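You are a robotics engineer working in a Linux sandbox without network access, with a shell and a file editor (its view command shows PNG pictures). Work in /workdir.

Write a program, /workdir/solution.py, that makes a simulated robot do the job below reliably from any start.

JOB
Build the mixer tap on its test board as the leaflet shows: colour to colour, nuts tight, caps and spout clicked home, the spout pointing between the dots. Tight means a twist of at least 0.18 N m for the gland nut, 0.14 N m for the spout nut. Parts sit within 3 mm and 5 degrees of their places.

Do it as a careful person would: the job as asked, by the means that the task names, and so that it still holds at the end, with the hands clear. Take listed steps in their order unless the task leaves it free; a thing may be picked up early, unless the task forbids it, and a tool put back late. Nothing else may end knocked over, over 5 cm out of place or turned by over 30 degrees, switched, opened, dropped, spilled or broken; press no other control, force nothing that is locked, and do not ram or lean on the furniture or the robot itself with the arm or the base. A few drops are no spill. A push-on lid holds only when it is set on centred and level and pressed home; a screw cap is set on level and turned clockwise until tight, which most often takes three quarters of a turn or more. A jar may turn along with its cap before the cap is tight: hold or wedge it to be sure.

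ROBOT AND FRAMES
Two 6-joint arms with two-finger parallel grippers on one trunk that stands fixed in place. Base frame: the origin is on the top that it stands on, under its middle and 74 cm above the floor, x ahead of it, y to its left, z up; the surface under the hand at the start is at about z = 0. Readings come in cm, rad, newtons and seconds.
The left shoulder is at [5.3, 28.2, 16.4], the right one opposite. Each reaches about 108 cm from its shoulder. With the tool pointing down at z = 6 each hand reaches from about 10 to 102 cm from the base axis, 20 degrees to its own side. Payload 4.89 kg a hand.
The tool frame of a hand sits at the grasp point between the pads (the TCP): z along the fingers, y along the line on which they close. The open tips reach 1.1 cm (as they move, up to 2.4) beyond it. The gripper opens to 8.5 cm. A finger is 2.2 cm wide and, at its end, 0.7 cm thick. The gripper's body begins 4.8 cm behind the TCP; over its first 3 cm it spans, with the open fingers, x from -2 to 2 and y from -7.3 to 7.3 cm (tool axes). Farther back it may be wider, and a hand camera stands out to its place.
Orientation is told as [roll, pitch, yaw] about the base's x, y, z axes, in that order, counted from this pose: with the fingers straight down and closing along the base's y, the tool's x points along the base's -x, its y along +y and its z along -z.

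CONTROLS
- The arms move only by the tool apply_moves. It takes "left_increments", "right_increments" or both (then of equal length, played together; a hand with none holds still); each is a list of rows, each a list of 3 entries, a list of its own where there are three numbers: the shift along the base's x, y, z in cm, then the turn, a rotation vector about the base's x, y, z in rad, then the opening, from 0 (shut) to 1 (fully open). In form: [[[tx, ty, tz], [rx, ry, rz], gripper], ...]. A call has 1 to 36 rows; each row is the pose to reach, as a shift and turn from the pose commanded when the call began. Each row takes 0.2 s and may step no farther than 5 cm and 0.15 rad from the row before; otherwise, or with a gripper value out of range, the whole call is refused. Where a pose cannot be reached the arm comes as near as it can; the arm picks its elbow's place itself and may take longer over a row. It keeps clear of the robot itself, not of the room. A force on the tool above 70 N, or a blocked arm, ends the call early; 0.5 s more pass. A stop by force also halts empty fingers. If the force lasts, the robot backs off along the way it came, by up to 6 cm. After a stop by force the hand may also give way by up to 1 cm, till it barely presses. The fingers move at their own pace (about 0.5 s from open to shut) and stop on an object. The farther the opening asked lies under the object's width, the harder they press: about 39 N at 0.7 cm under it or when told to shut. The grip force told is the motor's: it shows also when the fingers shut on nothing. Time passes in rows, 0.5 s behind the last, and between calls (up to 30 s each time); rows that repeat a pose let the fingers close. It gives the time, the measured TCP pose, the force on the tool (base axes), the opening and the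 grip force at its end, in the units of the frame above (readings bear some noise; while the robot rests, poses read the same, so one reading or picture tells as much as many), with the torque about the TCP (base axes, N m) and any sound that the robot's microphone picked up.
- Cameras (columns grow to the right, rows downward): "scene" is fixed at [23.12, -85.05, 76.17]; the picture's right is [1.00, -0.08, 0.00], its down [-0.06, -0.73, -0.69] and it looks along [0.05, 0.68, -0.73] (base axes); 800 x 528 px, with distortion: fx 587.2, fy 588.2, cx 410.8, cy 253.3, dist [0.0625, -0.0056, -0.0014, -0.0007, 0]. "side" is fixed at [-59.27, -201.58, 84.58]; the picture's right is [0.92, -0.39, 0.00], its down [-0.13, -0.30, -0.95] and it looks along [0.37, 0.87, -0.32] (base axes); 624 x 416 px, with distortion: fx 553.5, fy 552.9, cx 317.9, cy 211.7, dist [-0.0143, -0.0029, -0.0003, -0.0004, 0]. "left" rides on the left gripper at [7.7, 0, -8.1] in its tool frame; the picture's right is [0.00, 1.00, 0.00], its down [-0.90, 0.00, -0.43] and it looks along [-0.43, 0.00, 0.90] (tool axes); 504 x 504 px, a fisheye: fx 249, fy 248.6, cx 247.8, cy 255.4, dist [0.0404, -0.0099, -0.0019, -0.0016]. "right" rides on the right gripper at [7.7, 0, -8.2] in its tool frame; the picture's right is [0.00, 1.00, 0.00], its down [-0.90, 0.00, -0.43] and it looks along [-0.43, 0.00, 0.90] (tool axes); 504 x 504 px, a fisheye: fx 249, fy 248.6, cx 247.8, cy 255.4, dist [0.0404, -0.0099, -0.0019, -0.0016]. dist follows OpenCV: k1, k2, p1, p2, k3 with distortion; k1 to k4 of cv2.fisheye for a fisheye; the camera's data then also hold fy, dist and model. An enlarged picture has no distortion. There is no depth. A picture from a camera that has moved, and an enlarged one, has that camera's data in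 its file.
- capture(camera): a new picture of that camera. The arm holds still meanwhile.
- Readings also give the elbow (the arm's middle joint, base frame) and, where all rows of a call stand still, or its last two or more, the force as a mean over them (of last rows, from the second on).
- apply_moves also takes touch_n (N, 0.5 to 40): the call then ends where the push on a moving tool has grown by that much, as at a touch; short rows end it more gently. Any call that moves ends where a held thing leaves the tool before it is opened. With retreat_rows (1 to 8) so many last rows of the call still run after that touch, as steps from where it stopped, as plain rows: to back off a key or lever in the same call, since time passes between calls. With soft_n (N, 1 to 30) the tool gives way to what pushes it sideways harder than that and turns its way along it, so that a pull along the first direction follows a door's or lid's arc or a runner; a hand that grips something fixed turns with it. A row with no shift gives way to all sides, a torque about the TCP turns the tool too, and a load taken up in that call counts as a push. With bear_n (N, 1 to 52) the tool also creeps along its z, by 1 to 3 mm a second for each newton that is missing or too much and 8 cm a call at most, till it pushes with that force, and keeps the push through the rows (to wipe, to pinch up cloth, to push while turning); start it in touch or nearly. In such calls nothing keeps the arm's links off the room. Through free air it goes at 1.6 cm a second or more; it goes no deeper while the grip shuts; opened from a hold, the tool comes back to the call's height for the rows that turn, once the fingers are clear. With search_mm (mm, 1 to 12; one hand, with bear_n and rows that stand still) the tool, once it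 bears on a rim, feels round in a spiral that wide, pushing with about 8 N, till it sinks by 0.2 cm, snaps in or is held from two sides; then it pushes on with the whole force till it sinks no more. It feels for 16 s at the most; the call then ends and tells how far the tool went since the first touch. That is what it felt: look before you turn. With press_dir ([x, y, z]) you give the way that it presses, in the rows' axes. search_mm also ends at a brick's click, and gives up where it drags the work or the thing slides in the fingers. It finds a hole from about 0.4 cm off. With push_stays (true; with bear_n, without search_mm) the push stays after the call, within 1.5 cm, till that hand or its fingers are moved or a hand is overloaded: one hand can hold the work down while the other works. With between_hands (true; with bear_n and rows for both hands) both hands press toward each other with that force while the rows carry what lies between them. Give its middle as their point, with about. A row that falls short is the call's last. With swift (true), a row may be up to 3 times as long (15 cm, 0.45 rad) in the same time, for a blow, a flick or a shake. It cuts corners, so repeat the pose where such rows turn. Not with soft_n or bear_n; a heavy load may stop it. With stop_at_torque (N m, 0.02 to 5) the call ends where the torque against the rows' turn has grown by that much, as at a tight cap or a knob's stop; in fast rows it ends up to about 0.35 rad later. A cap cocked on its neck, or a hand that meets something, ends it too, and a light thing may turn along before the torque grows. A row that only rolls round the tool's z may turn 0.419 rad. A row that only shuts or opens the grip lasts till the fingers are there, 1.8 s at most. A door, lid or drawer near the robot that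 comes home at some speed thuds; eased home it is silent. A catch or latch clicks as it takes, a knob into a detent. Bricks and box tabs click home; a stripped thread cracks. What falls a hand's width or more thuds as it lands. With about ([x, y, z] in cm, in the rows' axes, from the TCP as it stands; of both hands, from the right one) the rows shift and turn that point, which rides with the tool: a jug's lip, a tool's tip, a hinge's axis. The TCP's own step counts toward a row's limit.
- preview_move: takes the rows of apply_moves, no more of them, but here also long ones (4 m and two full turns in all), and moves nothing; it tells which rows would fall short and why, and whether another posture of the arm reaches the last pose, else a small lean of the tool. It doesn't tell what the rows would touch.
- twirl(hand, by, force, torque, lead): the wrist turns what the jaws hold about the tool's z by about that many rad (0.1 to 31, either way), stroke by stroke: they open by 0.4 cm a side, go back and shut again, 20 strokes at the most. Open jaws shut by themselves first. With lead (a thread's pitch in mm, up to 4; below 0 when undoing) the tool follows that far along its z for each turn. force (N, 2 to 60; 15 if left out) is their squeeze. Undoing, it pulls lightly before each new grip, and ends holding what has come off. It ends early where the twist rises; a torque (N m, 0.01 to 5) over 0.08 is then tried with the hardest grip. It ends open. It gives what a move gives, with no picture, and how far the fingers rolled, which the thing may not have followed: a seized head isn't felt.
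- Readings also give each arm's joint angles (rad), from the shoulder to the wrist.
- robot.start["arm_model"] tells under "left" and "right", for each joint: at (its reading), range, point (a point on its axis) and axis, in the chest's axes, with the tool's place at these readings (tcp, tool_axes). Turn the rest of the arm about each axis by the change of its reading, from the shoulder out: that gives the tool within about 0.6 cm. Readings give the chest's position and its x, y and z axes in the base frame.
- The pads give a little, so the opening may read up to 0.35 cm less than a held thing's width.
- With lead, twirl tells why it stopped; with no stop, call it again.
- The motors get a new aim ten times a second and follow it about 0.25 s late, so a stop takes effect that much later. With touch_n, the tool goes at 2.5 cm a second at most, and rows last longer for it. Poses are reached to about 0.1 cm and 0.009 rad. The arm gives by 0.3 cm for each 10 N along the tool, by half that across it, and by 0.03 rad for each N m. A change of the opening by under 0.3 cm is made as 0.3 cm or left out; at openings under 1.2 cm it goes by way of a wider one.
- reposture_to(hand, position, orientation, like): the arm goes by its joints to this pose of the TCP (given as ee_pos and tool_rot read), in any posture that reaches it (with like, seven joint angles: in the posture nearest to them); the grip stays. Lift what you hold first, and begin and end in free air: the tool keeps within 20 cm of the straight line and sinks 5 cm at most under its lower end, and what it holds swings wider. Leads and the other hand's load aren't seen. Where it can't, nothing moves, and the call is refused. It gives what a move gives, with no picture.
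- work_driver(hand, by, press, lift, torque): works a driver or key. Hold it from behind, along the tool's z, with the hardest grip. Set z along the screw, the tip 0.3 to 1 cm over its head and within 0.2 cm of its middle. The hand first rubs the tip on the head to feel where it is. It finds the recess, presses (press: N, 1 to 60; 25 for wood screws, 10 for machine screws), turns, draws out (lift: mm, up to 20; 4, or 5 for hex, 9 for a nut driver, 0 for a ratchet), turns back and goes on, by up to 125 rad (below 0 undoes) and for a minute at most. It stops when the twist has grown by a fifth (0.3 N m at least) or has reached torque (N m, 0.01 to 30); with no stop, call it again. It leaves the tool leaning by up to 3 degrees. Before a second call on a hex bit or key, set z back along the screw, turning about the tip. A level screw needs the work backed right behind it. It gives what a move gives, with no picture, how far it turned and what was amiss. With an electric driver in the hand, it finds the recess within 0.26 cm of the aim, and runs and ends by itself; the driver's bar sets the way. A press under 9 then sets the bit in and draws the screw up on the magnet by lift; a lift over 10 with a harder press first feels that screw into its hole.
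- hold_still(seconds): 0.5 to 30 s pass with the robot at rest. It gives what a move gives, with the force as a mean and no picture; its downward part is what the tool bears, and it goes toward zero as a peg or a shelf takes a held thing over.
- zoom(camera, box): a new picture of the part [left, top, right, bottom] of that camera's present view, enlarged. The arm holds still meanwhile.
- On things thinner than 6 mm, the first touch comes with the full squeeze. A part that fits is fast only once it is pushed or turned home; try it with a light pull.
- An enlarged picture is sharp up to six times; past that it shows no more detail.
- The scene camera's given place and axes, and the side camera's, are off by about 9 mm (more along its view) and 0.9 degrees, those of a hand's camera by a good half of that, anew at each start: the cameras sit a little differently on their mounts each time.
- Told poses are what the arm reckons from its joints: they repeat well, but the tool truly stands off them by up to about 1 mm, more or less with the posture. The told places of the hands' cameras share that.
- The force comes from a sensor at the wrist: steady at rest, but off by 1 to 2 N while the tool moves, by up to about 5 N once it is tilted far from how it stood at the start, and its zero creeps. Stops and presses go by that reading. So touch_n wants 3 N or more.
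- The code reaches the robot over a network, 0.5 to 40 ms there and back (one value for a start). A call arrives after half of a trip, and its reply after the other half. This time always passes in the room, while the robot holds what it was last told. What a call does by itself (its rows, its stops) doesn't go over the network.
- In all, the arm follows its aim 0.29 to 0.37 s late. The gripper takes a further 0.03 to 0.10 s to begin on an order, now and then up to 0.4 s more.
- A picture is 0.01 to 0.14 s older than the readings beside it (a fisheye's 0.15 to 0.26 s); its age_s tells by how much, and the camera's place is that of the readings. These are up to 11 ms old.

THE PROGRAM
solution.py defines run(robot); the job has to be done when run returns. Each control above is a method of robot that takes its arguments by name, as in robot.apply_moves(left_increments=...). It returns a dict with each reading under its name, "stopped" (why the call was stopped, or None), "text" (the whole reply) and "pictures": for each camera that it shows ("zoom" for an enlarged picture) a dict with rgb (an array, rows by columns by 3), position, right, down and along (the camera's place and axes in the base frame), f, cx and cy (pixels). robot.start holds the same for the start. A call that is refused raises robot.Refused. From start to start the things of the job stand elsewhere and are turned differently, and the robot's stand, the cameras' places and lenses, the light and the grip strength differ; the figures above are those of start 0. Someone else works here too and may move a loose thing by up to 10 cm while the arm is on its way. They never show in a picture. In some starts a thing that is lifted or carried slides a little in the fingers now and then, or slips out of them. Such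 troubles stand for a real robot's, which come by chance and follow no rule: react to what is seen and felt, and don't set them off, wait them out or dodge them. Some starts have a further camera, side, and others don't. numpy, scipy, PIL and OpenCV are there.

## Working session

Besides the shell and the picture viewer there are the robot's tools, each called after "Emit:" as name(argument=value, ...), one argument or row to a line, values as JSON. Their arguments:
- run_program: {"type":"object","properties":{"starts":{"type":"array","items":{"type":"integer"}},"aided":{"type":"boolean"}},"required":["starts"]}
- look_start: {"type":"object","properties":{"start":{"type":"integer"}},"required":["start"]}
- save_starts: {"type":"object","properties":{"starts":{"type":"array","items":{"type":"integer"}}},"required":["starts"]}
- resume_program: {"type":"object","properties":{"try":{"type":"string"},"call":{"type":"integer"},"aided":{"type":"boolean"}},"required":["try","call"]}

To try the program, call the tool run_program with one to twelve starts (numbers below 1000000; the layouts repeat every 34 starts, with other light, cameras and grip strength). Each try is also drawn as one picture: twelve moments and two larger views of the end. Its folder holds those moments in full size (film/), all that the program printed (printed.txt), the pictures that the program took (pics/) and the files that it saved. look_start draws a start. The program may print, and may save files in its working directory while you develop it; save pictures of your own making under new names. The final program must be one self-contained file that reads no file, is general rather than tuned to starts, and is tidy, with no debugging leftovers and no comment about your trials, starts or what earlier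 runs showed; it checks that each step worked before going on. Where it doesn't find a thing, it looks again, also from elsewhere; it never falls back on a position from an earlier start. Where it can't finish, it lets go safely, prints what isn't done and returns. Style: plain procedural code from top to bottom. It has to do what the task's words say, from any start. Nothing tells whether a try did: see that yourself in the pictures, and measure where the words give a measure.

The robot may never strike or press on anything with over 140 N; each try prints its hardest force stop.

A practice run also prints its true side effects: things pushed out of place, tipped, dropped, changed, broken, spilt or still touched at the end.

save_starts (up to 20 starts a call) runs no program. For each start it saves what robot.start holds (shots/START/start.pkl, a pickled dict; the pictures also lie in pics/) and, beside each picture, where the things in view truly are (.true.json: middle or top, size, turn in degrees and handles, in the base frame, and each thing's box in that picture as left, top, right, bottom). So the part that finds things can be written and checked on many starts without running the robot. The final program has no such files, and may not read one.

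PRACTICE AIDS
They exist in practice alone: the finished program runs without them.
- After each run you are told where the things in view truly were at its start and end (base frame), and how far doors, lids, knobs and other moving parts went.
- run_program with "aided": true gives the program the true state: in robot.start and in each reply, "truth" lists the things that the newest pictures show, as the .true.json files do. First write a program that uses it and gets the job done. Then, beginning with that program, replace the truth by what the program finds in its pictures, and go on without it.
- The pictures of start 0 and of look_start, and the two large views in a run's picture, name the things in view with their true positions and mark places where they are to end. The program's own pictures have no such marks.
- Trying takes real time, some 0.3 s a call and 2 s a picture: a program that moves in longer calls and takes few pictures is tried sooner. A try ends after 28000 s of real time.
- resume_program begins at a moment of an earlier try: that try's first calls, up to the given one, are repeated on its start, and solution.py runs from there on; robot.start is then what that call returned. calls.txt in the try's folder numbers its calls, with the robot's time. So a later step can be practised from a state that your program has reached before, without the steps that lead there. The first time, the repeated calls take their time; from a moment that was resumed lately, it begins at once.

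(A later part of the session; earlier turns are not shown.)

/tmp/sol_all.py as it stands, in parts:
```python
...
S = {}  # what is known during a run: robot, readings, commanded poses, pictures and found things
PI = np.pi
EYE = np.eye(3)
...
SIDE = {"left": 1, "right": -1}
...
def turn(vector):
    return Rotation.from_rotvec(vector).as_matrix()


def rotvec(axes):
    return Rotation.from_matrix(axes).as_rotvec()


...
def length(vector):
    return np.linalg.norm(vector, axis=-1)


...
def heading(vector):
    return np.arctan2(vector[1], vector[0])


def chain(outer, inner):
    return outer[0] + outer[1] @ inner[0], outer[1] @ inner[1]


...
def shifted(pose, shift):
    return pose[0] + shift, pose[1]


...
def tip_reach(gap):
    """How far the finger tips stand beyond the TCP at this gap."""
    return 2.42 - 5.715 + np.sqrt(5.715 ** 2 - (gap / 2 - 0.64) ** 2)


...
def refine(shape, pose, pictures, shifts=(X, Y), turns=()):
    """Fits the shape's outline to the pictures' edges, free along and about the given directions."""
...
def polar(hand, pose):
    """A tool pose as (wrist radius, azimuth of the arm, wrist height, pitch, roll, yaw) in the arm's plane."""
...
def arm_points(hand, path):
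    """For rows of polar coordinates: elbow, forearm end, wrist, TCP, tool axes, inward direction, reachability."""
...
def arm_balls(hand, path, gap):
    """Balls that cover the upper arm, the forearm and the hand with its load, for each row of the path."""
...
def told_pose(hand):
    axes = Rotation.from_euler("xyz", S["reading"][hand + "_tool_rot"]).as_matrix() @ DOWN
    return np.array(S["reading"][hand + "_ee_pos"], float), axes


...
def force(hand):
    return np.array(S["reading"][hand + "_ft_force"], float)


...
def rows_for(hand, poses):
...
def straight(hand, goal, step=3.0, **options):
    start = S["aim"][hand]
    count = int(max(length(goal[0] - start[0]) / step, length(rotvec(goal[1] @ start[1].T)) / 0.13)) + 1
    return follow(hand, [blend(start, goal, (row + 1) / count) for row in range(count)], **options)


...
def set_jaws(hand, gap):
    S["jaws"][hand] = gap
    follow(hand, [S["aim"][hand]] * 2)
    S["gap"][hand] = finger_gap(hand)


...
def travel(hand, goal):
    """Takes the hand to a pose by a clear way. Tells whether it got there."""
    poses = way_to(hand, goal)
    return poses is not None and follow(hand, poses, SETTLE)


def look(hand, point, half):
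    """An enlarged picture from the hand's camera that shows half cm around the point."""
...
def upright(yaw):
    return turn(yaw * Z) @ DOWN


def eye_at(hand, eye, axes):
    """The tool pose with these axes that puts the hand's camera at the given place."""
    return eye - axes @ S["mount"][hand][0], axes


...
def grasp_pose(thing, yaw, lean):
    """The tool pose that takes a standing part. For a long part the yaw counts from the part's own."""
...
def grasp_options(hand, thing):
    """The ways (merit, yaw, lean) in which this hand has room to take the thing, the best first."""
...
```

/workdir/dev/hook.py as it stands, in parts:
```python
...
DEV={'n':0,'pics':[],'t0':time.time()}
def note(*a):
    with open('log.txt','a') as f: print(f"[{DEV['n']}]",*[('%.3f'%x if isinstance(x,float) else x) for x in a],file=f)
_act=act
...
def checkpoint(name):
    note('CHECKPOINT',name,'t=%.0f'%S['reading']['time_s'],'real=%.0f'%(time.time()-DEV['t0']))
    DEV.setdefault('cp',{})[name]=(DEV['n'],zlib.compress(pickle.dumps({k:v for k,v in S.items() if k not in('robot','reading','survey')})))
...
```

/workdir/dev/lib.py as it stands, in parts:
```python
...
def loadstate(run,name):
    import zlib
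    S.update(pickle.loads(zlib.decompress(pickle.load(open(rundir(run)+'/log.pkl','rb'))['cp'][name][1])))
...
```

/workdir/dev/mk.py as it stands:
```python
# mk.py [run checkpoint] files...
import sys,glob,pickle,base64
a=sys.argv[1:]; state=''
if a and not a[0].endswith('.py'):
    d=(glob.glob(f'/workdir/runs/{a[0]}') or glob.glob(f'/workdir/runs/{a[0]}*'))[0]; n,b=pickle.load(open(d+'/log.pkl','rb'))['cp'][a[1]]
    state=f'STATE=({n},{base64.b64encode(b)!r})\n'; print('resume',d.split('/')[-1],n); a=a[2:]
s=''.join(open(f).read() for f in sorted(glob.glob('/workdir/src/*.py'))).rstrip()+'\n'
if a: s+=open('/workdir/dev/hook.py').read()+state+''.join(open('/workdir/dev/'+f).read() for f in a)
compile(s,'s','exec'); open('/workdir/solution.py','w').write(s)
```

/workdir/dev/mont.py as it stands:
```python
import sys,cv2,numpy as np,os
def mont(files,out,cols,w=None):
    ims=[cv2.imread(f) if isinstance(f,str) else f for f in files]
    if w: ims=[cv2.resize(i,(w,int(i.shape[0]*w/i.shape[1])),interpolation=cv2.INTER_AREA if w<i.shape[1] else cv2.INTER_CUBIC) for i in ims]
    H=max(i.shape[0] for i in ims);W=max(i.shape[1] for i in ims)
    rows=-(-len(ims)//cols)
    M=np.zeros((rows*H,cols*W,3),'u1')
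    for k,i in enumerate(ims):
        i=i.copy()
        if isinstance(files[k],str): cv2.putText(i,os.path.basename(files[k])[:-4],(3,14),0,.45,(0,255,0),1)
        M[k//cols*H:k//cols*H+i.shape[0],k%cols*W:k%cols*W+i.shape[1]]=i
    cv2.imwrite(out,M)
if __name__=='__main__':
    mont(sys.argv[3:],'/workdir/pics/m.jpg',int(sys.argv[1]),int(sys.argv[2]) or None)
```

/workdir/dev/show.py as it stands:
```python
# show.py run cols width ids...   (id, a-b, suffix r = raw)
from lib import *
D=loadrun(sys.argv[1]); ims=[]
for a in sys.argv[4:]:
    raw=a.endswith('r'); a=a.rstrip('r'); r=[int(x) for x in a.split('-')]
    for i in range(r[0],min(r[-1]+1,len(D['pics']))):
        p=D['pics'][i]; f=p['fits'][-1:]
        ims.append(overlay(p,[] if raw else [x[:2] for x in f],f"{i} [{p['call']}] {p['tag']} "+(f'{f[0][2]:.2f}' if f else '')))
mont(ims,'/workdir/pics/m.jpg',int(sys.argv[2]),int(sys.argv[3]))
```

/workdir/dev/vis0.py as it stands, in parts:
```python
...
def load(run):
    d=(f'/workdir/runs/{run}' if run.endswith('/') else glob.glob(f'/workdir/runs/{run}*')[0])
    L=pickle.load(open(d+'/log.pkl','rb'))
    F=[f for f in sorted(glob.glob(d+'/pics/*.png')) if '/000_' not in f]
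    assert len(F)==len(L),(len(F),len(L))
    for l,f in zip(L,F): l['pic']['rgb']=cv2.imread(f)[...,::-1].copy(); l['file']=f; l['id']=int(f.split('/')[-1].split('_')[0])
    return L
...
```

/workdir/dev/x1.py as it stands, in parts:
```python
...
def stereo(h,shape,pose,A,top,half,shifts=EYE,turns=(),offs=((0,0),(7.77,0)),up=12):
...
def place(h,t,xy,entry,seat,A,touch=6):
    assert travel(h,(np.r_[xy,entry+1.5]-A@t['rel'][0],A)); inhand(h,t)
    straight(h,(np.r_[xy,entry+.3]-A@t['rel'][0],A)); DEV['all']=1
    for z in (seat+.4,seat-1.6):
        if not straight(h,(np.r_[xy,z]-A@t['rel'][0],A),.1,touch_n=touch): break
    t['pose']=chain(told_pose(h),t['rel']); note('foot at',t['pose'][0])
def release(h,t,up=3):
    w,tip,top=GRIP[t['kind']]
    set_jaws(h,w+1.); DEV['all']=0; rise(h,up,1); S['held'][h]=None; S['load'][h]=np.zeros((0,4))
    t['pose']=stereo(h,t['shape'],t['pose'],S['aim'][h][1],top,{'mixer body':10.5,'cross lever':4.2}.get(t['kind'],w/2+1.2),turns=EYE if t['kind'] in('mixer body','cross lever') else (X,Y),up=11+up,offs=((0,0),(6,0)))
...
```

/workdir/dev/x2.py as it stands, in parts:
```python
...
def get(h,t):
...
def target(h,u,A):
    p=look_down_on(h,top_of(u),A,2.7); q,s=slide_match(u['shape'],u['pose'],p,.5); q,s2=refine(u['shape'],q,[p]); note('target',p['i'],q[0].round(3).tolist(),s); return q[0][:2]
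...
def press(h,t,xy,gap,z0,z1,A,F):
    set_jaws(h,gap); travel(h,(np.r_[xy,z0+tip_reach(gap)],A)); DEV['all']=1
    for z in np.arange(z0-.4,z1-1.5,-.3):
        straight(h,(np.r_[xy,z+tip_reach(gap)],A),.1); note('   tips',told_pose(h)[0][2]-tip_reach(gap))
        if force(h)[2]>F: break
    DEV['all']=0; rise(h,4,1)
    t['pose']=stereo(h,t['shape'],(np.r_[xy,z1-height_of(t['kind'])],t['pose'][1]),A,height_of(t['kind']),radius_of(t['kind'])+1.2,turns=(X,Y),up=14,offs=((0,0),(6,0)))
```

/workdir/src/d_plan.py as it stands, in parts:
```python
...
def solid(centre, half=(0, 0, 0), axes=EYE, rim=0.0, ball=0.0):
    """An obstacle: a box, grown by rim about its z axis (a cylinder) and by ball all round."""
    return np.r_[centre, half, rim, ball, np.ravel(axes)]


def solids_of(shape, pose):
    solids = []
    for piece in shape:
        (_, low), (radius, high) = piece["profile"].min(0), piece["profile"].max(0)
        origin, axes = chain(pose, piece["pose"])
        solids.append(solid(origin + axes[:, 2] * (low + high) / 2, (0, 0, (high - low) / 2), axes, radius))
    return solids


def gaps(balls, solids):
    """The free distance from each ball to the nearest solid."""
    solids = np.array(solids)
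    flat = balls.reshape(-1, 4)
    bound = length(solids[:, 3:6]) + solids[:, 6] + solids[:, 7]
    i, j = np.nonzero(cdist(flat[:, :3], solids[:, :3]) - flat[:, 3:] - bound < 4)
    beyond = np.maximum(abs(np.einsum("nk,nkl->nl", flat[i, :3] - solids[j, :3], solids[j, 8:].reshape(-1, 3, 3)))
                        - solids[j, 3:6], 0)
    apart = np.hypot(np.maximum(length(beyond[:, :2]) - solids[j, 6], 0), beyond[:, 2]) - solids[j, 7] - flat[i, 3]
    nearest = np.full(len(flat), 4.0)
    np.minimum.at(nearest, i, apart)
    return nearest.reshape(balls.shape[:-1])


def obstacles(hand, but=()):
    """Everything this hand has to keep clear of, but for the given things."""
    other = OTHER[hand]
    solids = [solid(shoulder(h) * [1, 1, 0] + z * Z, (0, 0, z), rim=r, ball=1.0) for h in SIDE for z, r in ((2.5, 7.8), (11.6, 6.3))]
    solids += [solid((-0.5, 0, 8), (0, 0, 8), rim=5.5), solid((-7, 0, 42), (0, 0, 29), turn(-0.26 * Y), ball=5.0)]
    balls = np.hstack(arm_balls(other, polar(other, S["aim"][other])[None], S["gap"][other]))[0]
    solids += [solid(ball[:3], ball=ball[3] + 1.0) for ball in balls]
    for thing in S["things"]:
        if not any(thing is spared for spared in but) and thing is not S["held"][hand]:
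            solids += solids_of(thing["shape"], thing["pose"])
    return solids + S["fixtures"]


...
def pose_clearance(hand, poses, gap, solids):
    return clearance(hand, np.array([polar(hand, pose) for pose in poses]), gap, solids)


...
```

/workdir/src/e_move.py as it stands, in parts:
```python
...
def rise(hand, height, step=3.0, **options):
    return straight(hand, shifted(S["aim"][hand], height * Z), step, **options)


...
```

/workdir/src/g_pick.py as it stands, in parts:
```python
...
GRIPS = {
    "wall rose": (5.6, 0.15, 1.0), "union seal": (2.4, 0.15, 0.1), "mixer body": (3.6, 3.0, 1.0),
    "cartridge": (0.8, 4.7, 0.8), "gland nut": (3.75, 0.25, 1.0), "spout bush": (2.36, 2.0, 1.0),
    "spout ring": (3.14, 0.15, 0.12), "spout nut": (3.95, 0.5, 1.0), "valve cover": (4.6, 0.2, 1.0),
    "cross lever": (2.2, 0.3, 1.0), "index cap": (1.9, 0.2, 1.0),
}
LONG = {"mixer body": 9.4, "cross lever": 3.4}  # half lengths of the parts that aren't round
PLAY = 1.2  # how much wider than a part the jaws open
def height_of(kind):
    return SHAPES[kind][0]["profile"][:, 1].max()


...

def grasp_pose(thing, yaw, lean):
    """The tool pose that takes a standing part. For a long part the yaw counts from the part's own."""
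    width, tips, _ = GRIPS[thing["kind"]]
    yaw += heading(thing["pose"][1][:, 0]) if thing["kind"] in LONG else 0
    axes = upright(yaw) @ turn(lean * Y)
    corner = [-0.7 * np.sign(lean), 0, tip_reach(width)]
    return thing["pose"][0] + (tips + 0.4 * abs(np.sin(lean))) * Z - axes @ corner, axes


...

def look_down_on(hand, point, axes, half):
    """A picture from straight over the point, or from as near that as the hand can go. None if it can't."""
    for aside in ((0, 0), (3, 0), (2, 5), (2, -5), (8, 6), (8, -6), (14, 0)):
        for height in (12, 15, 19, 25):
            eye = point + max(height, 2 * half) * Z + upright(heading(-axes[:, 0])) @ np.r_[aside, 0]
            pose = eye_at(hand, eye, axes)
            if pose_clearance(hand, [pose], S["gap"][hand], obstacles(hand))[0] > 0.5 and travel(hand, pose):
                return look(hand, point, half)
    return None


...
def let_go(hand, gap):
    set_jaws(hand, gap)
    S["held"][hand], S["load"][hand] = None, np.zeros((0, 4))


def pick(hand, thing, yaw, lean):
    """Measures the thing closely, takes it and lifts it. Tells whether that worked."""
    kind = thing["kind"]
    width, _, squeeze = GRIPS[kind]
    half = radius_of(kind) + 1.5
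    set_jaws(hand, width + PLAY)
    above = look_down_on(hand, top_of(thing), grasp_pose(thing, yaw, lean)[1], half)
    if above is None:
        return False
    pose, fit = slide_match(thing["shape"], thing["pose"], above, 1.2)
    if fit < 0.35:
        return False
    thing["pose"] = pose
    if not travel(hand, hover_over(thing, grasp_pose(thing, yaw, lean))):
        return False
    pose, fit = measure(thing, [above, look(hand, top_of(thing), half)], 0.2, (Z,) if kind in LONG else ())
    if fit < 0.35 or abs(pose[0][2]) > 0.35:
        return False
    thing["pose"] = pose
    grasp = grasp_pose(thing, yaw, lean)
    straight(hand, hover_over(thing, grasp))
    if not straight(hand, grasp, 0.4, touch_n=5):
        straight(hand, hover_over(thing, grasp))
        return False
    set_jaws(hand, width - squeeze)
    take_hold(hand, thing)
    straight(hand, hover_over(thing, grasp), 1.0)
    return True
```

Emit:
resume_program(
  try="015_start0",
  call=200,
)

```text
start 0: the program ran to its end; ended at 334 s after 40 calls; force stops 0; side effects: none; picture: runs/016_start0/film.png
truly, at the start (base frame, cm): mixer body middle [12.0, 17.5, 3.1], turned -33.0 degrees; wall rose middle [17.7, -0.1, 0.8], turned -94.0 degrees; union seal middle [14.7, -34.5, 0.4], turned 27.0 degrees; red cartridge middle [36.6, -35.4, 3.5], turned -131.0 degrees; valve cover middle [53.6, 35.4, 1.0], turned 21.0 degrees; cross lever middle [44.2, -16.9, 0.9], turned -37.0 degrees; wall rose middle [19.1, -14.7, 0.8], turned -113.0 degrees; union seal middle [27.1, -19.0, 0.4], turned 171.0 degrees; blue cartridge middle [20.5, -36.6, 3.5], turned 2.0 degrees; valve cover middle [49.2, 7.5, 1.0], turned -40.0 degrees; cross lever middle [49.6, -30.8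, 0.9], turned 83.0 degrees; spout bush middle [40.4, -0.1, 1.6], turned -106.0 degrees; spout ring middle [37.0, -51.5, 0.4], turned 130.0 degrees; gland nut middle [34.9, 14.5, 0.7], turned -84.0 degrees; red index cap middle [47.6, 26.2, 0.6], turned 12.0 degrees; gland nut middle [39.6, 32.3, 0.7], turned 68.0 degrees
truly, at the end (base frame, cm): wall rose middle [31.5, 7.6, 2.6], turned -150.0 degrees; red cartridge middle [36.6, -35.4, 3.5], turned -131.0 degrees; valve cover middle [53.6, 35.4, 1.0], turned 21.0 degrees; cross lever middle [44.2, -16.9, 0.9], turned -37.0 degrees; wall rose middle [31.6, -7.5, 2.6], turned -151.0 degrees; union seal middle [31.5, 7.6, 5.4], turned 106.0 degrees; blue cartridge middle [20.5, -36.6, 3.5], turned 2.0 degrees; valve cover middle [49.2, 7.5, 1.0], turned -40.0 degrees; cross lever middle [49.6, -30.8, 0.9], turned 83.0 degrees; spout bush middle [40.4, -0.1, 1.6], turned -106.0 degrees; spout ring middle [37.0, -51.5, 0.4], turned 130.0 degrees; red index cap middle [47.6, 26.2, 0.6], turned 12.0 degrees; gland nut middle [39.6, 32.3, 0.7], turned 68.0 degrees; spout nut middle [41.3, -5.9, 1.0], turned -165.0 degrees; swan neck spout middle [41.6, 44.5, 10.3], turned 90.0 degrees; leaflet middle [66.1, -3.1, 13.3], turned -90.0 degrees
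```

```bash
cd /workdir && cut -c1-160 runs/016_start0/log.txt
```

```text
[202]   preview 19 row 18: the arm would meet the robot's body; short by 5.0 cm and 0.0 rad; no clear posture
[203]   preview 24 row 23: the arm would meet the robot's body; short by 4.5 cm and 0.0 rad; another posture 
[204]   preview 20 row 19: the arm would meet the robot's body; short by 4.9 cm and 0.0 rad; no clear posture
[205]   preview 16 row 14: the arm would meet the robot's body; short by 1.5 cm and 0.0 rad; no clear posture
[206]   preview 18 row 16: the arm would meet the robot's body; short by 1.8 cm and 0.0 rad; no clear posture
[207]   preview 20 row 18: the arm would meet the robot's body; short by 2.0 cm and 0.0 rad; no clear posture
[208]   preview 20 row 18: the arm would meet the robot's body; short by 1.5 cm and 0.0 rad; no clear posture
[209]   preview 23 row 21: the arm would meet the robot's body; short by 1.3 cm and 0.0 rad; no clear posture
[210]   preview 26 row 24: the arm would meet the robot's body; short by 1.5 cm and 0.0 rad; no clear posture
[211]   preview 20 row 18: the arm would meet the robot's body; short by 1.5 cm and 0.0 rad; no clear posture
[212]   preview 22 row 20: the arm would meet the robot's body; short by 1.8 cm and 0.0 rad; no clear posture
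[213]   preview 24 row 22: the arm would meet the robot's body; short by 2.0 cm and 0.0 rad; no clear posture
[214]   preview 24 row 22: the arm would meet the robot's body; short by 1.5 cm and 0.0 rad; no clear posture
[215]   preview 27 row 25: the arm would meet the robot's body; short by 1.3 cm and 0.0 rad; no clear posture
[216]   preview 16 row 15: the arm would meet the robot's body; short by 4.8 cm and 0.0 rad; no clear posture
[217]   preview 22 row 21: the arm would meet the robot's body; short by 4.9 cm and 0.0 rad; another posture 
[218]   preview 17 row 15: the arm would meet the robot's body; short by 1.4 cm and 0.0 rad; another posture 
[219]   preview 19 row 17: the arm would meet the robot's body; short by 1.7 cm and 0.0 rad; another posture 
[220]   preview 20 row 18: the arm would meet the robot's body; short by 1.2 cm and 0.0 rad; another posture 
[221]   preview 21 row 19: the arm would meet the robot's body; short by 1.3 cm and 0.0 rad; another posture 
[222]   preview 24 row 22: the arm would meet the robot's body; short by 1.3 cm and 0.0 rad; another posture 
[223]   preview 27 row 25: the arm would meet the robot's body; short by 1.5 cm and 0.0 rad; another posture 
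[224]   preview 19 row 18: the arm would meet the robot's body; short by 4.7 cm and 0.0 rad; another posture 
[225]   preview 22 row 21: the arm would meet the robot's body; short by 4.1 cm and 0.0 rad; another posture 
[226]   preview 17 row 15: the arm would meet the robot's body; short by 0.7 cm and 0.0 rad; another posture 
[227]   preview 19 row 17: the arm would meet the robot's body; short by 1.1 cm and 0.0 rad; another posture 
[228]   preview 20 row 18: the arm would meet the robot's body; short by 0.6 cm and 0.0 rad; another posture 
[229]   preview 21 row 19: the arm would meet the robot's body; short by 0.7 cm and 0.0 rad; another posture 
[230]   preview 24 row 22: the arm would meet the robot's body; short by 0.7 cm and 0.0 rad; another posture 
[231]   preview 27 row 25: the arm would meet the robot's body; short by 0.8 cm and 0.0 rad; another posture 
[232]   preview 23 row 22: the arm would meet the robot's body; short by 4.1 cm and 0.0 rad; another posture 
[233]   preview 21 row 20: the arm would meet the robot's body; short by 5.3 cm and 0.0 rad; no clear posture
[234]   preview 18 row 16: the arm would meet the robot's body; short by 1.9 cm and 0.0 rad; no clear posture
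[235]   preview 20 row 18: the arm would meet the robot's body; short by 2.2 cm and 0.0 rad; no clear posture
[236]   preview 21 row 19: the arm would meet the robot's body; short by 1.8 cm and 0.0 rad; no clear posture
[237]   preview 22 row 20: the arm would meet the robot's body; short by 1.9 cm and 0.0 rad; no clear posture
[238]   preview 25 row 23: the arm would meet the robot's body; short by 1.8 cm and 0.0 rad; no clear posture
[239]   preview 28 row 26: the arm would meet the robot's body; short by 2.1 cm and 0.0 rad; no clear posture
[240]   preview 18 row 17: the arm would meet the robot's body; short by 5.3 cm and 0.0 rad; no clear posture
[240] ^^^^^^^^^^^^^
  File "solution.py", line 798, in go
    A=upright(0)@get(h,t); xy=target(h,u,A)
                 ~~~^^^^^
  File "solution.py", line 772, in get
    set_jaws(h,GRIPS[t['kind']][0]+PLAY); g=next(g for g in grasp_options(h,t) if way_to(h,hover_over(t,grasp_pose(t,*g[1:])),grasp_pose(t,*g[1:]))); note('gras
                                            ~~~~^^^^^^^^^^^^^^^^^^^^^^^^^^^^^^^^^^^^^^^^^^^^^^^^^^^^^^^^^^^^^^^^^^^^^^^^^^^^^^^^^^^^^^^^^^^^^^^^^^^^
StopIteration
```

```bash
cd /workdir && cat > dev/t9.py <<'EOF'
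from lib import *
ims=[]
for s in range(36):
  d=pickle.load(open(f'/workdir/shots/{s}/start.pkl','rb'))
  for c in('side','scene'):
    p=d['pictures'].get(c)
    if p and abs(p['position'][0])<.33*abs(p['position'][1]) and p['position'][2]<.62*abs(p['position'][1]):
        Xg,Zg=np.meshgrid(np.arange(-40,30,.2),np.arange(90,-5,-.2)); P=np.stack([Xg,0*Xg,Zg],-1)-p['position']
        q=P@np.array([p['right'],p['down'],p['along']]).T; x,y=q[...,0]/q[...,2],q[...,1]/q[...,2]
        im=cv2.remap(p['rgb'],(x*p['f']+p['cx']).astype('f4'),(y*p['fy']+p['cy']).astype('f4'),2)[...,::-1].copy(); ov=im.copy(); ov[::50]=ov[:,::50]=(0,255,0); ov[:,200]=(0,0,255)
        ims.append(cv2.addWeighted(im,1,ov,.4,0)); print(s,c,p['position'])
mont(ims[:4],'/workdir/pics/m.jpg',4)
EOF
python dev/t9.py
```

```text
0 side [ -59.27 -201.58   84.58]
2 side [  2.65 -89.32  48.05]
3 side [-21.57 135.66  62.31]
4 side [  6.34 -84.47  37.48]
8 side [11.75 83.95 43.87]
9 side [-2.04 77.93 48.18]
11 side [ 4.45 93.71 44.6 ]
13 side [-22.12 130.34  59.2 ]
20 side [  3.08 -97.97  41.45]
26 side [-4.84 75.15 45.08]
27 side [-24.07 140.03  63.68]
28 side [19.86 98.94 38.78]
29 side [ 12.99 107.07  38.14]
31 side [ -4.37 -93.9   47.66]
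33 side [ -10.75 -119.69   61.09]
34 side [ 0.99 89.44 45.32]
```

View /workdir/pics/m.jpg

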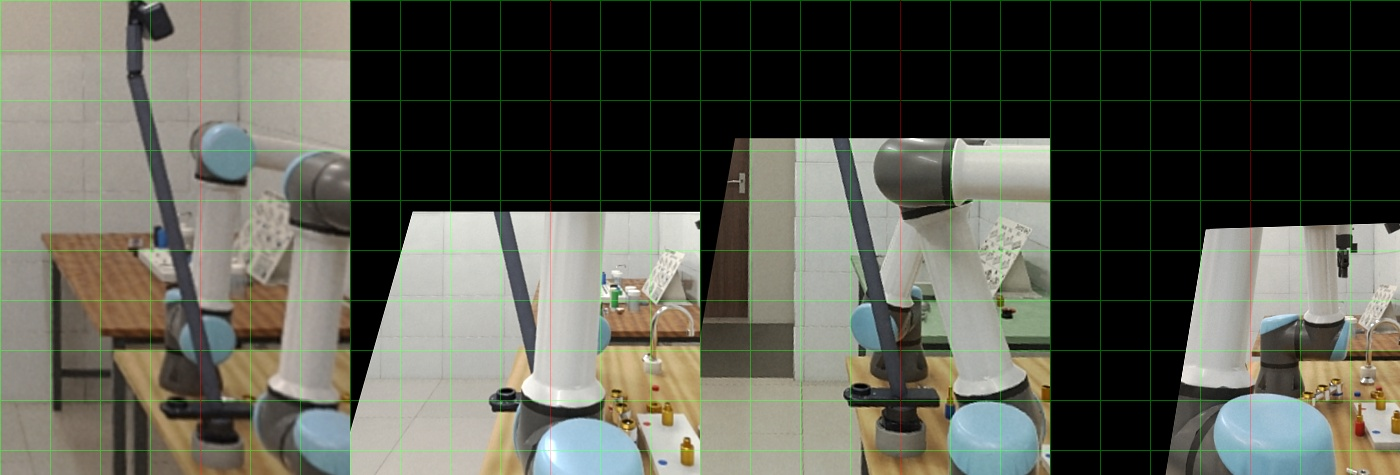

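```bash
cd /workdir && cat > dev/t10.py <<'EOF'
from lib import *
from scipy.optimize import differential_evolution as de
R=pickle.load(open('/tmp/R.pkl','rb')); S['load']={h:np.zeros((0,4)) for h in SIDE}
R=R[(R[:,6]>27)&(R[:,1]<2)]
B=np.hstack(arm_balls('right',R[:,6:12],6.6)); y=R[:,1]>0
base=np.min(np.hypot(np.maximum(length(B[...,:2]-[6,42])-6.3,0),np.maximum(B[...,2]-23,0))-B[...,3],1)
def caps(x):
    a,b=np.array([x[0],0,10]),np.array([x[1],0,75]); t=np.clip((B[...,:3]-a)@(b-a)/((b-a)@(b-a)),0,1)
    return length(B[...,:3]-a-t[...,None]*(b-a))-B[...,3]
d=caps([1.5,-15]); np.set_printoptions(precision=1)
print('fail',[(round(float(d[i].min()),1),int(d[i].argmin()),B[i,d[i].argmin(),:3].round().astype(int).tolist(),round(float(base[i]),1)) for i in np.nonzero(y)[0]])
o=[i for i in np.argsort(d.min(1)) if not y[i]][:25]
print('pass',[(round(float(d[i].min()),1),int(d[i].argmin()),B[i,d[i].argmin(),:3].round().astype(int).tolist()) for i in o])
loadstate('015','cal'); t=S['things'][5]
B=np.hstack(arm_balls('left',np.array([polar('left',grasp_pose(t,*g[1:])) for g in grasp_options('left',t)]),3.6)); d=caps([1.5,-15]); print(d.min(1),d.argmin(1))
EOF
python dev/t10.py
```

```text
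fail [(2.8, 42, [1, -4, 9], 38.6), (7.8, 30, [2, 12, 23], 3.1), (1.6, 44, [3, -3, 10], 36.0), (7.6, 15, [-4, -13, 50], 1.9), (-0.2, 57, [-6, -2, 40], 39.5), (4.3, 15, [-10, -11, 45], 1.9), (5.1, 57, [-10, -6, 41], 44.7), (2.5, 56, [3, 4, 12], 21.2), (3.0, 44, [-1, -4, 10], 37.6), (2.3, 57, [5, 3, 10], 21.3), (3.5, 15, [-7, -10, 45], -0.3), (3.1, 56, [4, -4, 8], 29.4), (8.2, 15, [-1, -12, 50], 2.4), (8.0, 15, [-4, -14, 50], 2.8), (3.3, 42, [0, -5, 9], 39.1), (3.6, 20, [2, 3, 38], 3.2), (4.3, 19, [3, 1, 39], 2.8), (5.9, 15, [-6, -12, 48], 1.8), (8.5, 15, [3, -11, 49], 1.7), (6.4, 30, [0, 11, 24], 2.6), (3.6, 15, [-9, -10, 44], 1.9), (6.5, 15, [-6, -13, 48], 1.7), (8.4, 15, [2, -11, 49], 1.2), (7.2, 15, [5, -7, 44], 3.1), (7.0, 15, [-3, -13, 49], 2.1), (5.6, 15, [-9, -12, 47], 0.9), (4.0, 33, [-6, -4, 32], 41.5), (7.8, 15, [-4, -14, 50], 2.0)]
pass [(1.7, 43, [3, -2, 12]), (1.9, 56, [-4, -4, 35]), (2.0, 56, [-4, -4, 31]), (2.0, 43, [-6, -4, 38]), (2.1, 43, [-6, -4, 34]), (2.1, 56, [-4, -4, 38]), (2.2, 57, [-4, -4, 29]), (2.3, 65, [-7, -7, 42]), (2.3, 65, [-7, -7, 46]), (2.4, 65, [-7, -7, 38]), (2.4, 42, [4, -2, 13]), (2.4, 65, [-7, -7, 49]), (2.4, 43, [-6, -4, 31]), (2.5, 56, [4, 3, 12]), (2.5, 44, [-1, -4, 21]), (2.5, 44, [-1, -4, 18]), (2.5, 57, [-4, -4, 25]), (2.7, 65, [-7, -7, 34]), (2.7, 44, [-1, -4, 25]), (2.7, 65, [-7, -7, 53]), (2.7, 44, [-1, -4, 14]), (2.8, 42, [1, -4, 13]), (2.8, 43, [-3, -5, 27]), (2.9, 55, [5, -3, 9]), (2.9, 30, [-6, 8, 42])]
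[ 7.8  7.6  8.6  8.6  9.   9.  10.5 10.5  7.1  7.1] [15 15 15 15 15 15 15 15 15 15]
```

```bash
cd /workdir && cat > dev/t10.py <<'EOF'
from lib import *
from scipy.optimize import differential_evolution as de
R=pickle.load(open('/tmp/R.pkl','rb')); S['load']={h:np.zeros((0,4)) for h in SIDE}
R=R[(R[:,0]==0)&(R[:,1]<2)&((R[:,2]<7)|(R[:,7]>1.3))]
B=np.hstack(arm_balls('right',R[:,6:12],6.6)); y=R[:,1]>0
a,b=np.array([1.5,0,10]),np.array([-15,0,75]); t=np.clip((B[...,:3]-a)@(b-a)/((b-a)@(b-a)),0,1)
pole=(length(B[...,:3]-a-t[...,None]*(b-a))-B[...,3]).min(1)
print(len(y),y.sum(),'passing pole distances',np.sort(pole[~y])[:20].round(1))
for name,f in(('cyl',lambda x:np.maximum(length(B[...,:2]-[6,42])-x[0],0)),('box',lambda x:length(np.maximum(abs(B[...,:2]-[6,42])-x[0],0)))):
    d=lambda x:(np.hypot(f(x),np.maximum(B[...,2]-x[1],0))-B[...,3]).min(1)-x[2]
    r=de(lambda x:np.maximum(np.where(y,3*d(x),-d(x)),0).sum(),[(4,11),(0,25),(0,5)],seed=0,maxiter=25); print(name,r.x,r.fun,(d(r.x)[y]>0).sum(),(d(r.x)[~y]<0).sum())
EOF
python dev/t10.py
```

```text
847 18 passing pole distances [2.9 2.9 3.  3.  3.2 3.2 3.2 3.2 3.2 3.2 3.3 3.3 3.3 3.3 3.3 3.3 3.4 3.4 3.4 3.5]
cyl [5.473 3.691 4.905] 0.984446863838115 1 3
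box [4.523 3.744 4.986] 2.575145767935429 2 5
```

```bash
cd /workdir && cat > dev/x3.py <<'EOF'
def go(T):
    h='left'; set_jaws(h,3.6); travel(h,(np.array([25,-25,25.]),upright(-1.2)))
    a=polar(h,S['aim'][h])
    for an,dyaw,lean in[(.71,PI,0),(.71,PI,-.4),(.71,PI,-.8),(.71,0,.4),(.71,0,.8),(0,PI,0),(0,PI,-.4),(1.4,PI,0),(1.4,PI,-.4),(.71,PI+.7,-.4),(.71,PI/2,0)]:
        res=[]
        for z in(2.5,5,8,12,16,22):
            A=upright(an+dyaw)@turn(Y*lean); u=np.array([np.cos(an),np.sin(an),0]); c=np.array([6,-42,z]); rs=np.arange(21,8,-.5)
            P=[(c+r*u,A) for r in rs]; path=np.linspace(a,polar(h,P[0]),7)[1:]
            r=_act('preview_move',**rows_for(h,list(zip(*arm_points(h,path)[3:5]))+P))['text']
            m=re.search(r'\(row (\d+): ([^;]*)',r); res.append(f"{rs[int(m[1])-7] if int(m[1])>6 else 'x'}{m[2][-4:]}" if m else '-')
        note(an,dyaw,lean,res)
EOF
python dev/mk.py 015 cal x1.py x2.py x3.py
```

```text
resume 015_start0 200
```

Emit:
resume_program(
  try="015_start0",
  call=200,
)

```text
start 0: the program ran to its end; ended at 342 s after 70 calls; force stops 0; side effects: none; picture: runs/017_start0/film.png
truly, at the start (base frame, cm): mixer body middle [12.0, 17.5, 3.1], turned -33.0 degrees; wall rose middle [17.7, -0.1, 0.8], turned -94.0 degrees; union seal middle [14.7, -34.5, 0.4], turned 27.0 degrees; red cartridge middle [36.6, -35.4, 3.5], turned -131.0 degrees; valve cover middle [53.6, 35.4, 1.0], turned 21.0 degrees; cross lever middle [44.2, -16.9, 0.9], turned -37.0 degrees; wall rose middle [19.1, -14.7, 0.8], turned -113.0 degrees; union seal middle [27.1, -19.0, 0.4], turned 171.0 degrees; blue cartridge middle [20.5, -36.6, 3.5], turned 2.0 degrees; valve cover middle [49.2, 7.5, 1.0], turned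 -40.0 degrees; cross lever middle [49.6, -30.8, 0.9], turned 83.0 degrees; spout bush middle [40.4, -0.1, 1.6], turned -106.0 degrees; spout ring middle [37.0, -51.5, 0.4], turned 130.0 degrees; gland nut middle [34.9, 14.5, 0.7], turned -84.0 degrees; red index cap middle [47.6, 26.2, 0.6], turned 12.0 degrees; gland nut middle [39.6, 32.3, 0.7], turned 68.0 degrees
truly, at the end (base frame, cm): mixer body middle [12.0, 17.5, 3.1], turned -33.0 degrees; wall rose middle [31.5, 7.6, 2.6], turned -150.0 degrees; red cartridge middle [36.6, -35.4, 3.5], turned -131.0 degrees; valve cover middle [53.6, 35.4, 1.0], turned 21.0 degrees; cross lever middle [44.2, -16.9, 0.9], turned -37.0 degrees; wall rose middle [31.6, -7.5, 2.6], turned -151.0 degrees; union seal middle [31.5, 7.6, 5.4], turned 106.0 degrees; blue cartridge middle [20.5, -36.6, 3.5], turned 2.0 degrees; valve cover middle [49.2, 7.5, 1.0], turned -40.0 degrees; cross lever middle [49.6, -30.8, 0.9], turned 83.0 degrees; spout bush middle [40.4, -0.1, 1.6], turned -106.0 degrees; spout ring middle [37.0, -51.5, 0.4], turned 130.0 degrees; gland nut middle [34.9, 14.5, 0.7], turned -84.0 degrees; red index cap middle [47.6, 26.2, 0.6], turned 12.0 degrees; gland nut middle [39.6, 32.3, 0.7], turned 68.0 degrees; spout nut middle [41.3, -5.9, 1.0], turned -165.0 degrees
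```

```bash
cd /workdir && cut -c1-160 runs/017_start0/log.txt
```

```text
[204] 0.710 3.142 0 ['13.0 arm', '13.0 arm', '13.0 arm', '13.0 arm', '10.0 arm', '11.0 arm']
[204] 0.710 3.142 -0.400 ['10.5body', '11.5body', '11.5body', '8.5 arm', '9.5 arm', '9.5 arm']
[204] 0.710 3.142 -0.800 ['10.5body', '12.0body', '12.0body', '9.0 arm', '10.0 arm', '9.5 arm']
[204] 0.710 0 0.400 ['12.5 arm', '13.0 arm', '12.5 arm', '11.0 arm', '9.5 arm', '9.5 arm']
[204] 0.710 0 0.800 ['10.5body', '12.0body', '12.0body', '9.0 arm', '10.0 arm', '9.5 arm']
[204] 0 3.142 0 ['17.0 arm', '17.0 arm', '17.5 arm', '18.5 arm', '19.0 arm', 'x arm']
[204] 0 3.142 -0.400 ['11.5 arm', '13.5 arm', '14.5 arm', '16.0 arm', '16.5 arm', 'xder)']
[204] 1.400 3.142 0 ['12.5 arm', '12.5 arm', '12.5 arm', '11.5 arm', '9.0 arm', '-']
[204] 1.400 3.142 -0.400 ['10.0body', '11.0body', '11.0body', '-', '9.0 arm', '-']
[204] 0.710 3.842 -0.400 ['12.5body', '13.0body', '13.0body', '10.0 arm', '10.5 arm', '10.0 arm']
[204] 0.710 1.571 0 ['15.5body', '14.5body', '14.5 arm', '14.5 arm', '13.0 arm', '11.5 arm']
```

```bash
cd /workdir && python - <<'EOF'
s=open('src/d_plan.py').read()
s=s.replace("rim=r, ball=1.0) for h in SIDE for z, r in ((2.5, 7.8), (11.6, 6.3))]","rim=rim, ball=ball)\n              for h in SIDE for z, rim, ball in ((1.9, 5.3, 4.6), (10.0, 2.5, 5.3))]")
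s=s.replace("solids += [solid((-0.5, 0, 8), (0, 0, 8), rim=5.5), solid((-7, 0, 42), (0, 0, 29), turn(-0.26 * Y), ball=5.0)]","solids += [solid((0, 0, 4), (0, 0, 4), rim=5.5), solid((-2, 0, 10), (8, 0, 0), ball=3.5),\n               solid((-7, 0, 42), (0, 0, 33), turn(-0.25 * Y), ball=3.5)]")
a=s.index('def solids_of'); b=s.index('def gaps')
s=s[:a]+'''def solids_of(shape, pose):
    """Two cylinders for each piece of the shape: its widest part and what stands on that."""
    solids = []
    for piece in shape:
        radii, heights = piece["profile"].T
        waist = heights[radii > 0.7 * radii.max()].max()
        origin, axes = chain(pose, piece["pose"])
        for low, high in ((heights.min(), waist), (waist, heights.max())):
            if high > low:
                radius = radii[heights > low].max()
                solids.append(solid(origin + axes[:, 2] * (low + high) / 2, (0, 0, (high - low) / 2), axes, radius))
    return solids


'''+s[b:]
open('src/d_plan.py','w').write(s)
s=open('src/e_move.py').read()
s=s.replace('''        if int(re.findall(r"\\d+", shortfall.split("(")[0])[0]) >= len(some):
''','''        row = min(int(re.search(r"\\d+", shortfall)[0]), len(some))
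        if length(some[row - 1][0] - goal[0]) < 6:
''')
open('src/e_move.py','w').write(s)
s=open('src/g_pick.py').read()
a=s.index('def grasp_pose'); b=s.index('def look_down_on')
s=s[:a]+'''def grasp_pose(thing, yaw, lean=0.0, offset=0.0):
    """The tool pose that takes a standing part, offset along the pads. A long part's own yaw is added."""
    width, tips, _ = GRIPS[thing["kind"]]
    yaw += heading(thing["pose"][1][:, 0]) if thing["kind"] in LONG else 0
    axes = upright(yaw) @ turn(lean * Y)
    raised = 1.1 * abs(np.sin(lean)) + offset * np.sin(lean)
    return thing["pose"][0] + (tips + raised) * Z - axes @ [offset, 0, tip_reach(width)], axes


def hover_over(thing, grasp, extra=0.0):
    back = (height_of(thing["kind"]) - GRIPS[thing["kind"]][1] + 1.5) / -grasp[1][2, 2]
    return shifted(grasp, extra * Z - back * grasp[1][:, 2])


def grasp_options(hand, thing, but=()):
    """The ways (merit, yaw, lean, offset) in which this hand has room to take the thing, the best first."""
    solids = obstacles(hand, [thing, *but])
    gap = GRIPS[thing["kind"]][0] + PLAY
    options = []
    for lean in (0, 0.15, -0.15, 0.3, -0.3, 0.5, -0.5, 0.7, -0.7):
        for offset in (0, 0.6, -0.6):
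            if 1.1 * abs(np.sin(lean)) + offset * np.sin(lean) > 0.4:
                continue
            yaws = (0, PI) if thing["kind"] in LONG else np.arange(32) * PI / 16
            grasps = [grasp_pose(thing, yaw, lean, offset) for yaw in yaws]
            poses = grasps + [hover_over(thing, grasp, extra) for extra in (0, 5) for grasp in grasps]
            free = pose_clearance(hand, poses, gap, solids).reshape(3, -1).min(0)
            options += [(min(room, 1.0) + 0.1 * room - 0.08 * abs(polar(hand, grasp)[5]) - 1.5 * abs(lean)
                         - 0.4 * abs(offset), yaw, lean, offset)
                        for yaw, grasp, room in zip(yaws, grasps, free) if room > 0.1]
            if lean == offset == 0 and free.max() > 2.5:
                return sorted(options, reverse=True)
    return sorted(options, reverse=True)


'''+s[b:]
s=s.replace("def pick(hand, thing, yaw, lean):","def pick(hand, thing, *way):").replace("grasp_pose(thing, yaw, lean)[1]","grasp_pose(thing, *way)[1]").replace("grasp_pose(thing, yaw, lean))","grasp_pose(thing, *way))").replace("grasp = grasp_pose(thing, yaw, lean)\n","grasp = grasp_pose(thing, *way)\n")
open('src/g_pick.py','w').write(s)
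EOF
cat > dev/x3.py <<'EOF'
def go(T):
    U=T[:2]; h='left'; t=T[5]; u=U[1]
    A=upright(0)@get(h,t); xy=target(h,u,A)
    place(h,t,xy,6.3,5,A,3); set_jaws(h,3.4); let_go(h,3.4); DEV['all']=0; rise(h,3); press(h,t,xy,1.6,7.3,5.8,upright(0),20); checkpoint('seal'+h)
    t=T[6]; h='left'; get(h,t); checkpoint('gotbody'); A=turn(-Z*PI/2)@t['rel'][1].T
    e=[target(h,u,A) for u in U]
    A=turn(Z*heading(e[1]-e[0]))@t['rel'][1].T
    place(h,t,(e[0]+e[1])/2,6.3,3.3,A,10); release(h,t,4); checkpoint('body')
EOF
sed -i "s/; note('   tips',told_pose(h)\[0\]\[2\]-tip_reach(gap))/; DEV.setdefault('tr',[]).append('%.2f:%.0f'%(told_pose(h)[0][2]-tip_reach(gap),force(h)[2]))/; s/; DEV\['all'\]=1$//; s/    DEV\['all'\]=0; rise(h,4,1)/    note('press',*DEV.pop('tr')); rise(h,4,1)/" dev/x2.py
python dev/mk.py 015 cal x1.py x2.py x3.py
```

```text
resume 015_start0 200
```

Emit:
resume_program(
  try="015_start0",
  call=200,
)

```text
start 0: the program ran to its end; ended at 454 s after 78 calls; force stops 0; side effects: none; picture: runs/018_start0/film.png
truly, at the start (base frame, cm): mixer body middle [12.0, 17.5, 3.1], turned -33.0 degrees; wall rose middle [17.7, -0.1, 0.8], turned -94.0 degrees; union seal middle [14.7, -34.5, 0.4], turned 27.0 degrees; red cartridge middle [36.6, -35.4, 3.5], turned -131.0 degrees; valve cover middle [53.6, 35.4, 1.0], turned 21.0 degrees; cross lever middle [44.2, -16.9, 0.9], turned -37.0 degrees; wall rose middle [19.1, -14.7, 0.8], turned -113.0 degrees; union seal middle [27.1, -19.0, 0.4], turned 171.0 degrees; blue cartridge middle [20.5, -36.6, 3.5], turned 2.0 degrees; valve cover middle [49.2, 7.5, 1.0], turned -40.0 degrees; cross lever middle [49.6, -30.8, 0.9], turned 83.0 degrees; spout bush middle [40.4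, -0.1, 1.6], turned -106.0 degrees; spout ring middle [37.0, -51.5, 0.4], turned 130.0 degrees; gland nut middle [34.9, 14.5, 0.7], turned -84.0 degrees; red index cap middle [47.6, 26.2, 0.6], turned 12.0 degrees; gland nut middle [39.6, 32.3, 0.7], turned 68.0 degrees
truly, at the end (base frame, cm): mixer body middle [32.9, 0.0, 7.8], turned -90.0 degrees; wall rose middle [31.5, 7.6, 2.6], turned -150.0 degrees; red cartridge middle [36.6, -35.4, 3.5], turned -131.0 degrees; valve cover middle [53.6, 35.4, 1.0], turned 21.0 degrees; cross lever middle [44.2, -16.9, 0.9], turned -37.0 degrees; wall rose middle [31.6, -7.5, 2.6], turned -151.0 degrees; union seal middle [31.6, 7.5, 5.4], turned 106.0 degrees; blue cartridge middle [20.5, -36.6, 3.5], turned 2.0 degrees; valve cover middle [49.2, 7.5, 1.0], turned -40.0 degrees; cross lever middle [49.6, -30.8, 0.9], turned 83.0 degrees; spout bush middle [40.4, -0.1, 1.6], turned -106.0 degrees; spout ring middle [37.0, -51.5, 0.4], turned 130.0 degrees; gland nut middle [34.9, 14.5, 0.7], turned -84.0 degrees; red index cap middle [47.6, 26.2, 0.6], turned 12.0 degrees; gland nut middle [39.6, 32.3, 0.7], turned 68.0 degrees; spout nut middle [41.3, -5.9, 1.0], turned -165.0 degrees
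```

```bash
cd /workdir && cut -c1-160 runs/018_start0/log.txt | tail -40; python dev/show.py last 6 220 0-20
```

```text
[202] grasp [-0.41  3.53 -0.3   0.  ]
[204]   preview 22 row 22: the arm would meet the robot's body; short by 1.7 cm and 0.0 rad; no clear posture
[211] measure union seal [0, 1] [14.815, -34.547, -0.036] [0.0, 0.0] 0.574
[213]   l apply {'touch_n': 5} [ 15.43 -34.27   2.75] F [0.3 1.4 0.4] Tz 0.040 g 3.650 0.000 
[215] hold [0.14, 0.0, 2.846] 2.350 0.800 [ 0.9  0.7 -0.5]
[219] target 2 [31.551, -7.525, 1.8] 0.636
[222] inhand 3 [0.143, 0.074, 2.854] 0.565 0.347 | free [0.047, 0.062, 2.987] -0.275 0.444
[224]   l apply {'touch_n': 3} [30.84 -7.49  8.18] F [ 0.7 -1.6  1. ] Tz 0.070 g 2.350 0.300 
[225]   l apply {'touch_n': 3} [30.82 -7.52  7.06] F [ 1.3 -1.9  0.5] Tz 0.090 g 2.350 0.500 {'stopped': 'touch'}
[225] foot at [31.53 -7.52  4.3 ]
[226]   l apply {} [30.82 -7.52  7.06] F [ 0.9 -1.5  0.1] Tz 0.080 g 3.430 0.000 
[227]   l apply {} [30.82 -7.52  7.06] F [ 1.  -1.6  0.3] Tz 0.080 g 3.430 0.000 
[239] press 6.84:1 6.71:4 6.52:7 6.30:8 5.94:8 5.72:9 5.71:16 5.70:23
[246] stereo union seal [4, 5] [31.589, -7.541, 4.923] tilt [-0.02, -0.002] 0.692 0.437
[246] CHECKPOINT sealleft t=407 real=63
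[248] grasp [0.75 0.   0.   0.  ]
[255] measure mixer body [6, 7] [12.044, 17.51, 0.143] [0.0, 0.0] 0.672
[257]   l apply {'touch_n': 5} [12.07 17.44  5.46] F [ 0.8 -0.1  0. ] Tz 0.010 g 4.850 0.100 
[259] hold [0.0, 0.0, 5.301] 3.790 38.700 [ 1.   0.1 -5. ]
[259] CHECKPOINT gotbody t=428 real=78
[262] target 8 [31.888, 7.69, 1.8] 0.077
[265] target 9 [31.746, -7.089, 1.8] 0.066
[268] inhand 10 [0.132, 0.01, 5.301] 0.666 0.408 | free [0.445, 0.029, 5.518] -0.066 0.399
[270]   l apply {'touch_n': 10} [31.78  0.3  11.23] F [ 0.7 -0.5 -4.9] Tz 0.010 g 3.790 39.200 {'stopped': 'touch'}
[270] foot at [31.79  0.31  5.93]
[271]   l apply {} [31.79  0.3  11.24] F [ 1.5 -0.3  0.4] Tz -0.010 g 4.630 0.300 
[278] stereo mixer body [11, 12] [31.008, 1.484, 5.713] tilt [0.026, -0.031] 0.065 0.107
[278] CHECKPOINT body t=454 real=106
```

View /workdir/pics/m.jpg

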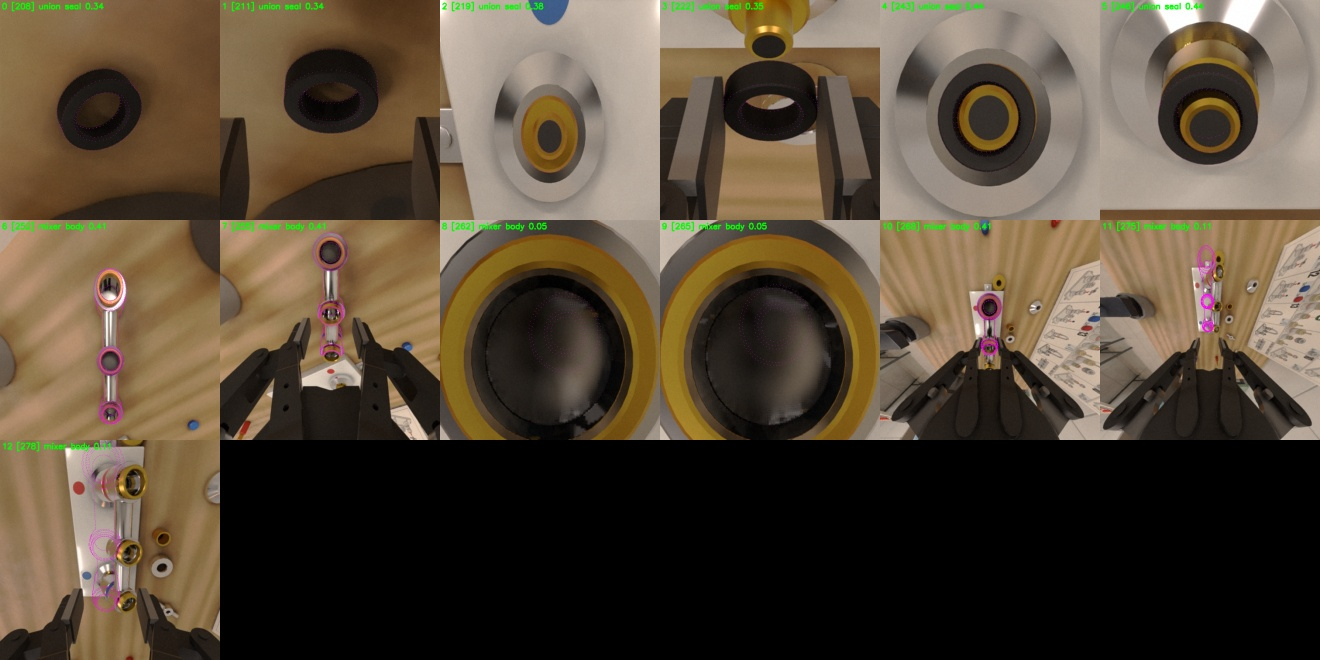

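```bash
cd /workdir && cat > dev/x3.py <<'EOF'
def go(T):
    U=T[:2]; t=T[6]; h='left'; A=turn(-Z*PI/2)@t['rel'][1].T
    e=[stereo(h,u['shape'],u['pose'],A,4.5,2.5,offs=((2,6),(2,-6)),up=15)[0][:2] for u in U]
    A=turn(Z*heading(e[1]-e[0]))@t['rel'][1].T; xy=(e[0]+e[1])/2
    travel(h,(np.r_[xy,7.5]-A@t['rel'][0],A)); q=chain(told_pose(h),t['rel'])
    V=[look(h,q[0]+6*Z+x*A[:,0],2.3) for x in(0,7.5)]
    q2,s=refine(t['shape'],q,V,EYE,EYE); note(q2[0]-q[0],rotvec(q2[1]@q[1].T).round(3).tolist(),s)
    tr=[]
    for z in np.arange(6.3,1.5,-.3):
        straight(h,(np.r_[xy,z]-A@t['rel'][0],A),.1); tr.append('%.2f:%.0f'%(chain(told_pose(h),t['rel'])[0][2],force(h)[2]))
        if force(h)[2]>30: break
    note(*tr,force(h)); t['pose']=chain(told_pose(h),t['rel']); rise(h,.9,.2); release(h,t,4); checkpoint('body')
    for y in(0,-7.5):
        for a,o in((0,(0,0,12)),(0,(9,0,12.5)),(0,(16,0,9)),(-2.9,(9,0,12.5))):
            A=upright(a); p=t['pose'][0]+[0,y,6.2]
            if travel(h,eye_at(h,p+A@np.multiply(o,[1,1,-1]),A)): look(h,p-2*Z,3.8)
EOF
python dev/mk.py 018 gotbody x1.py x2.py x3.py
```

```text
resume 018_start0 259
```

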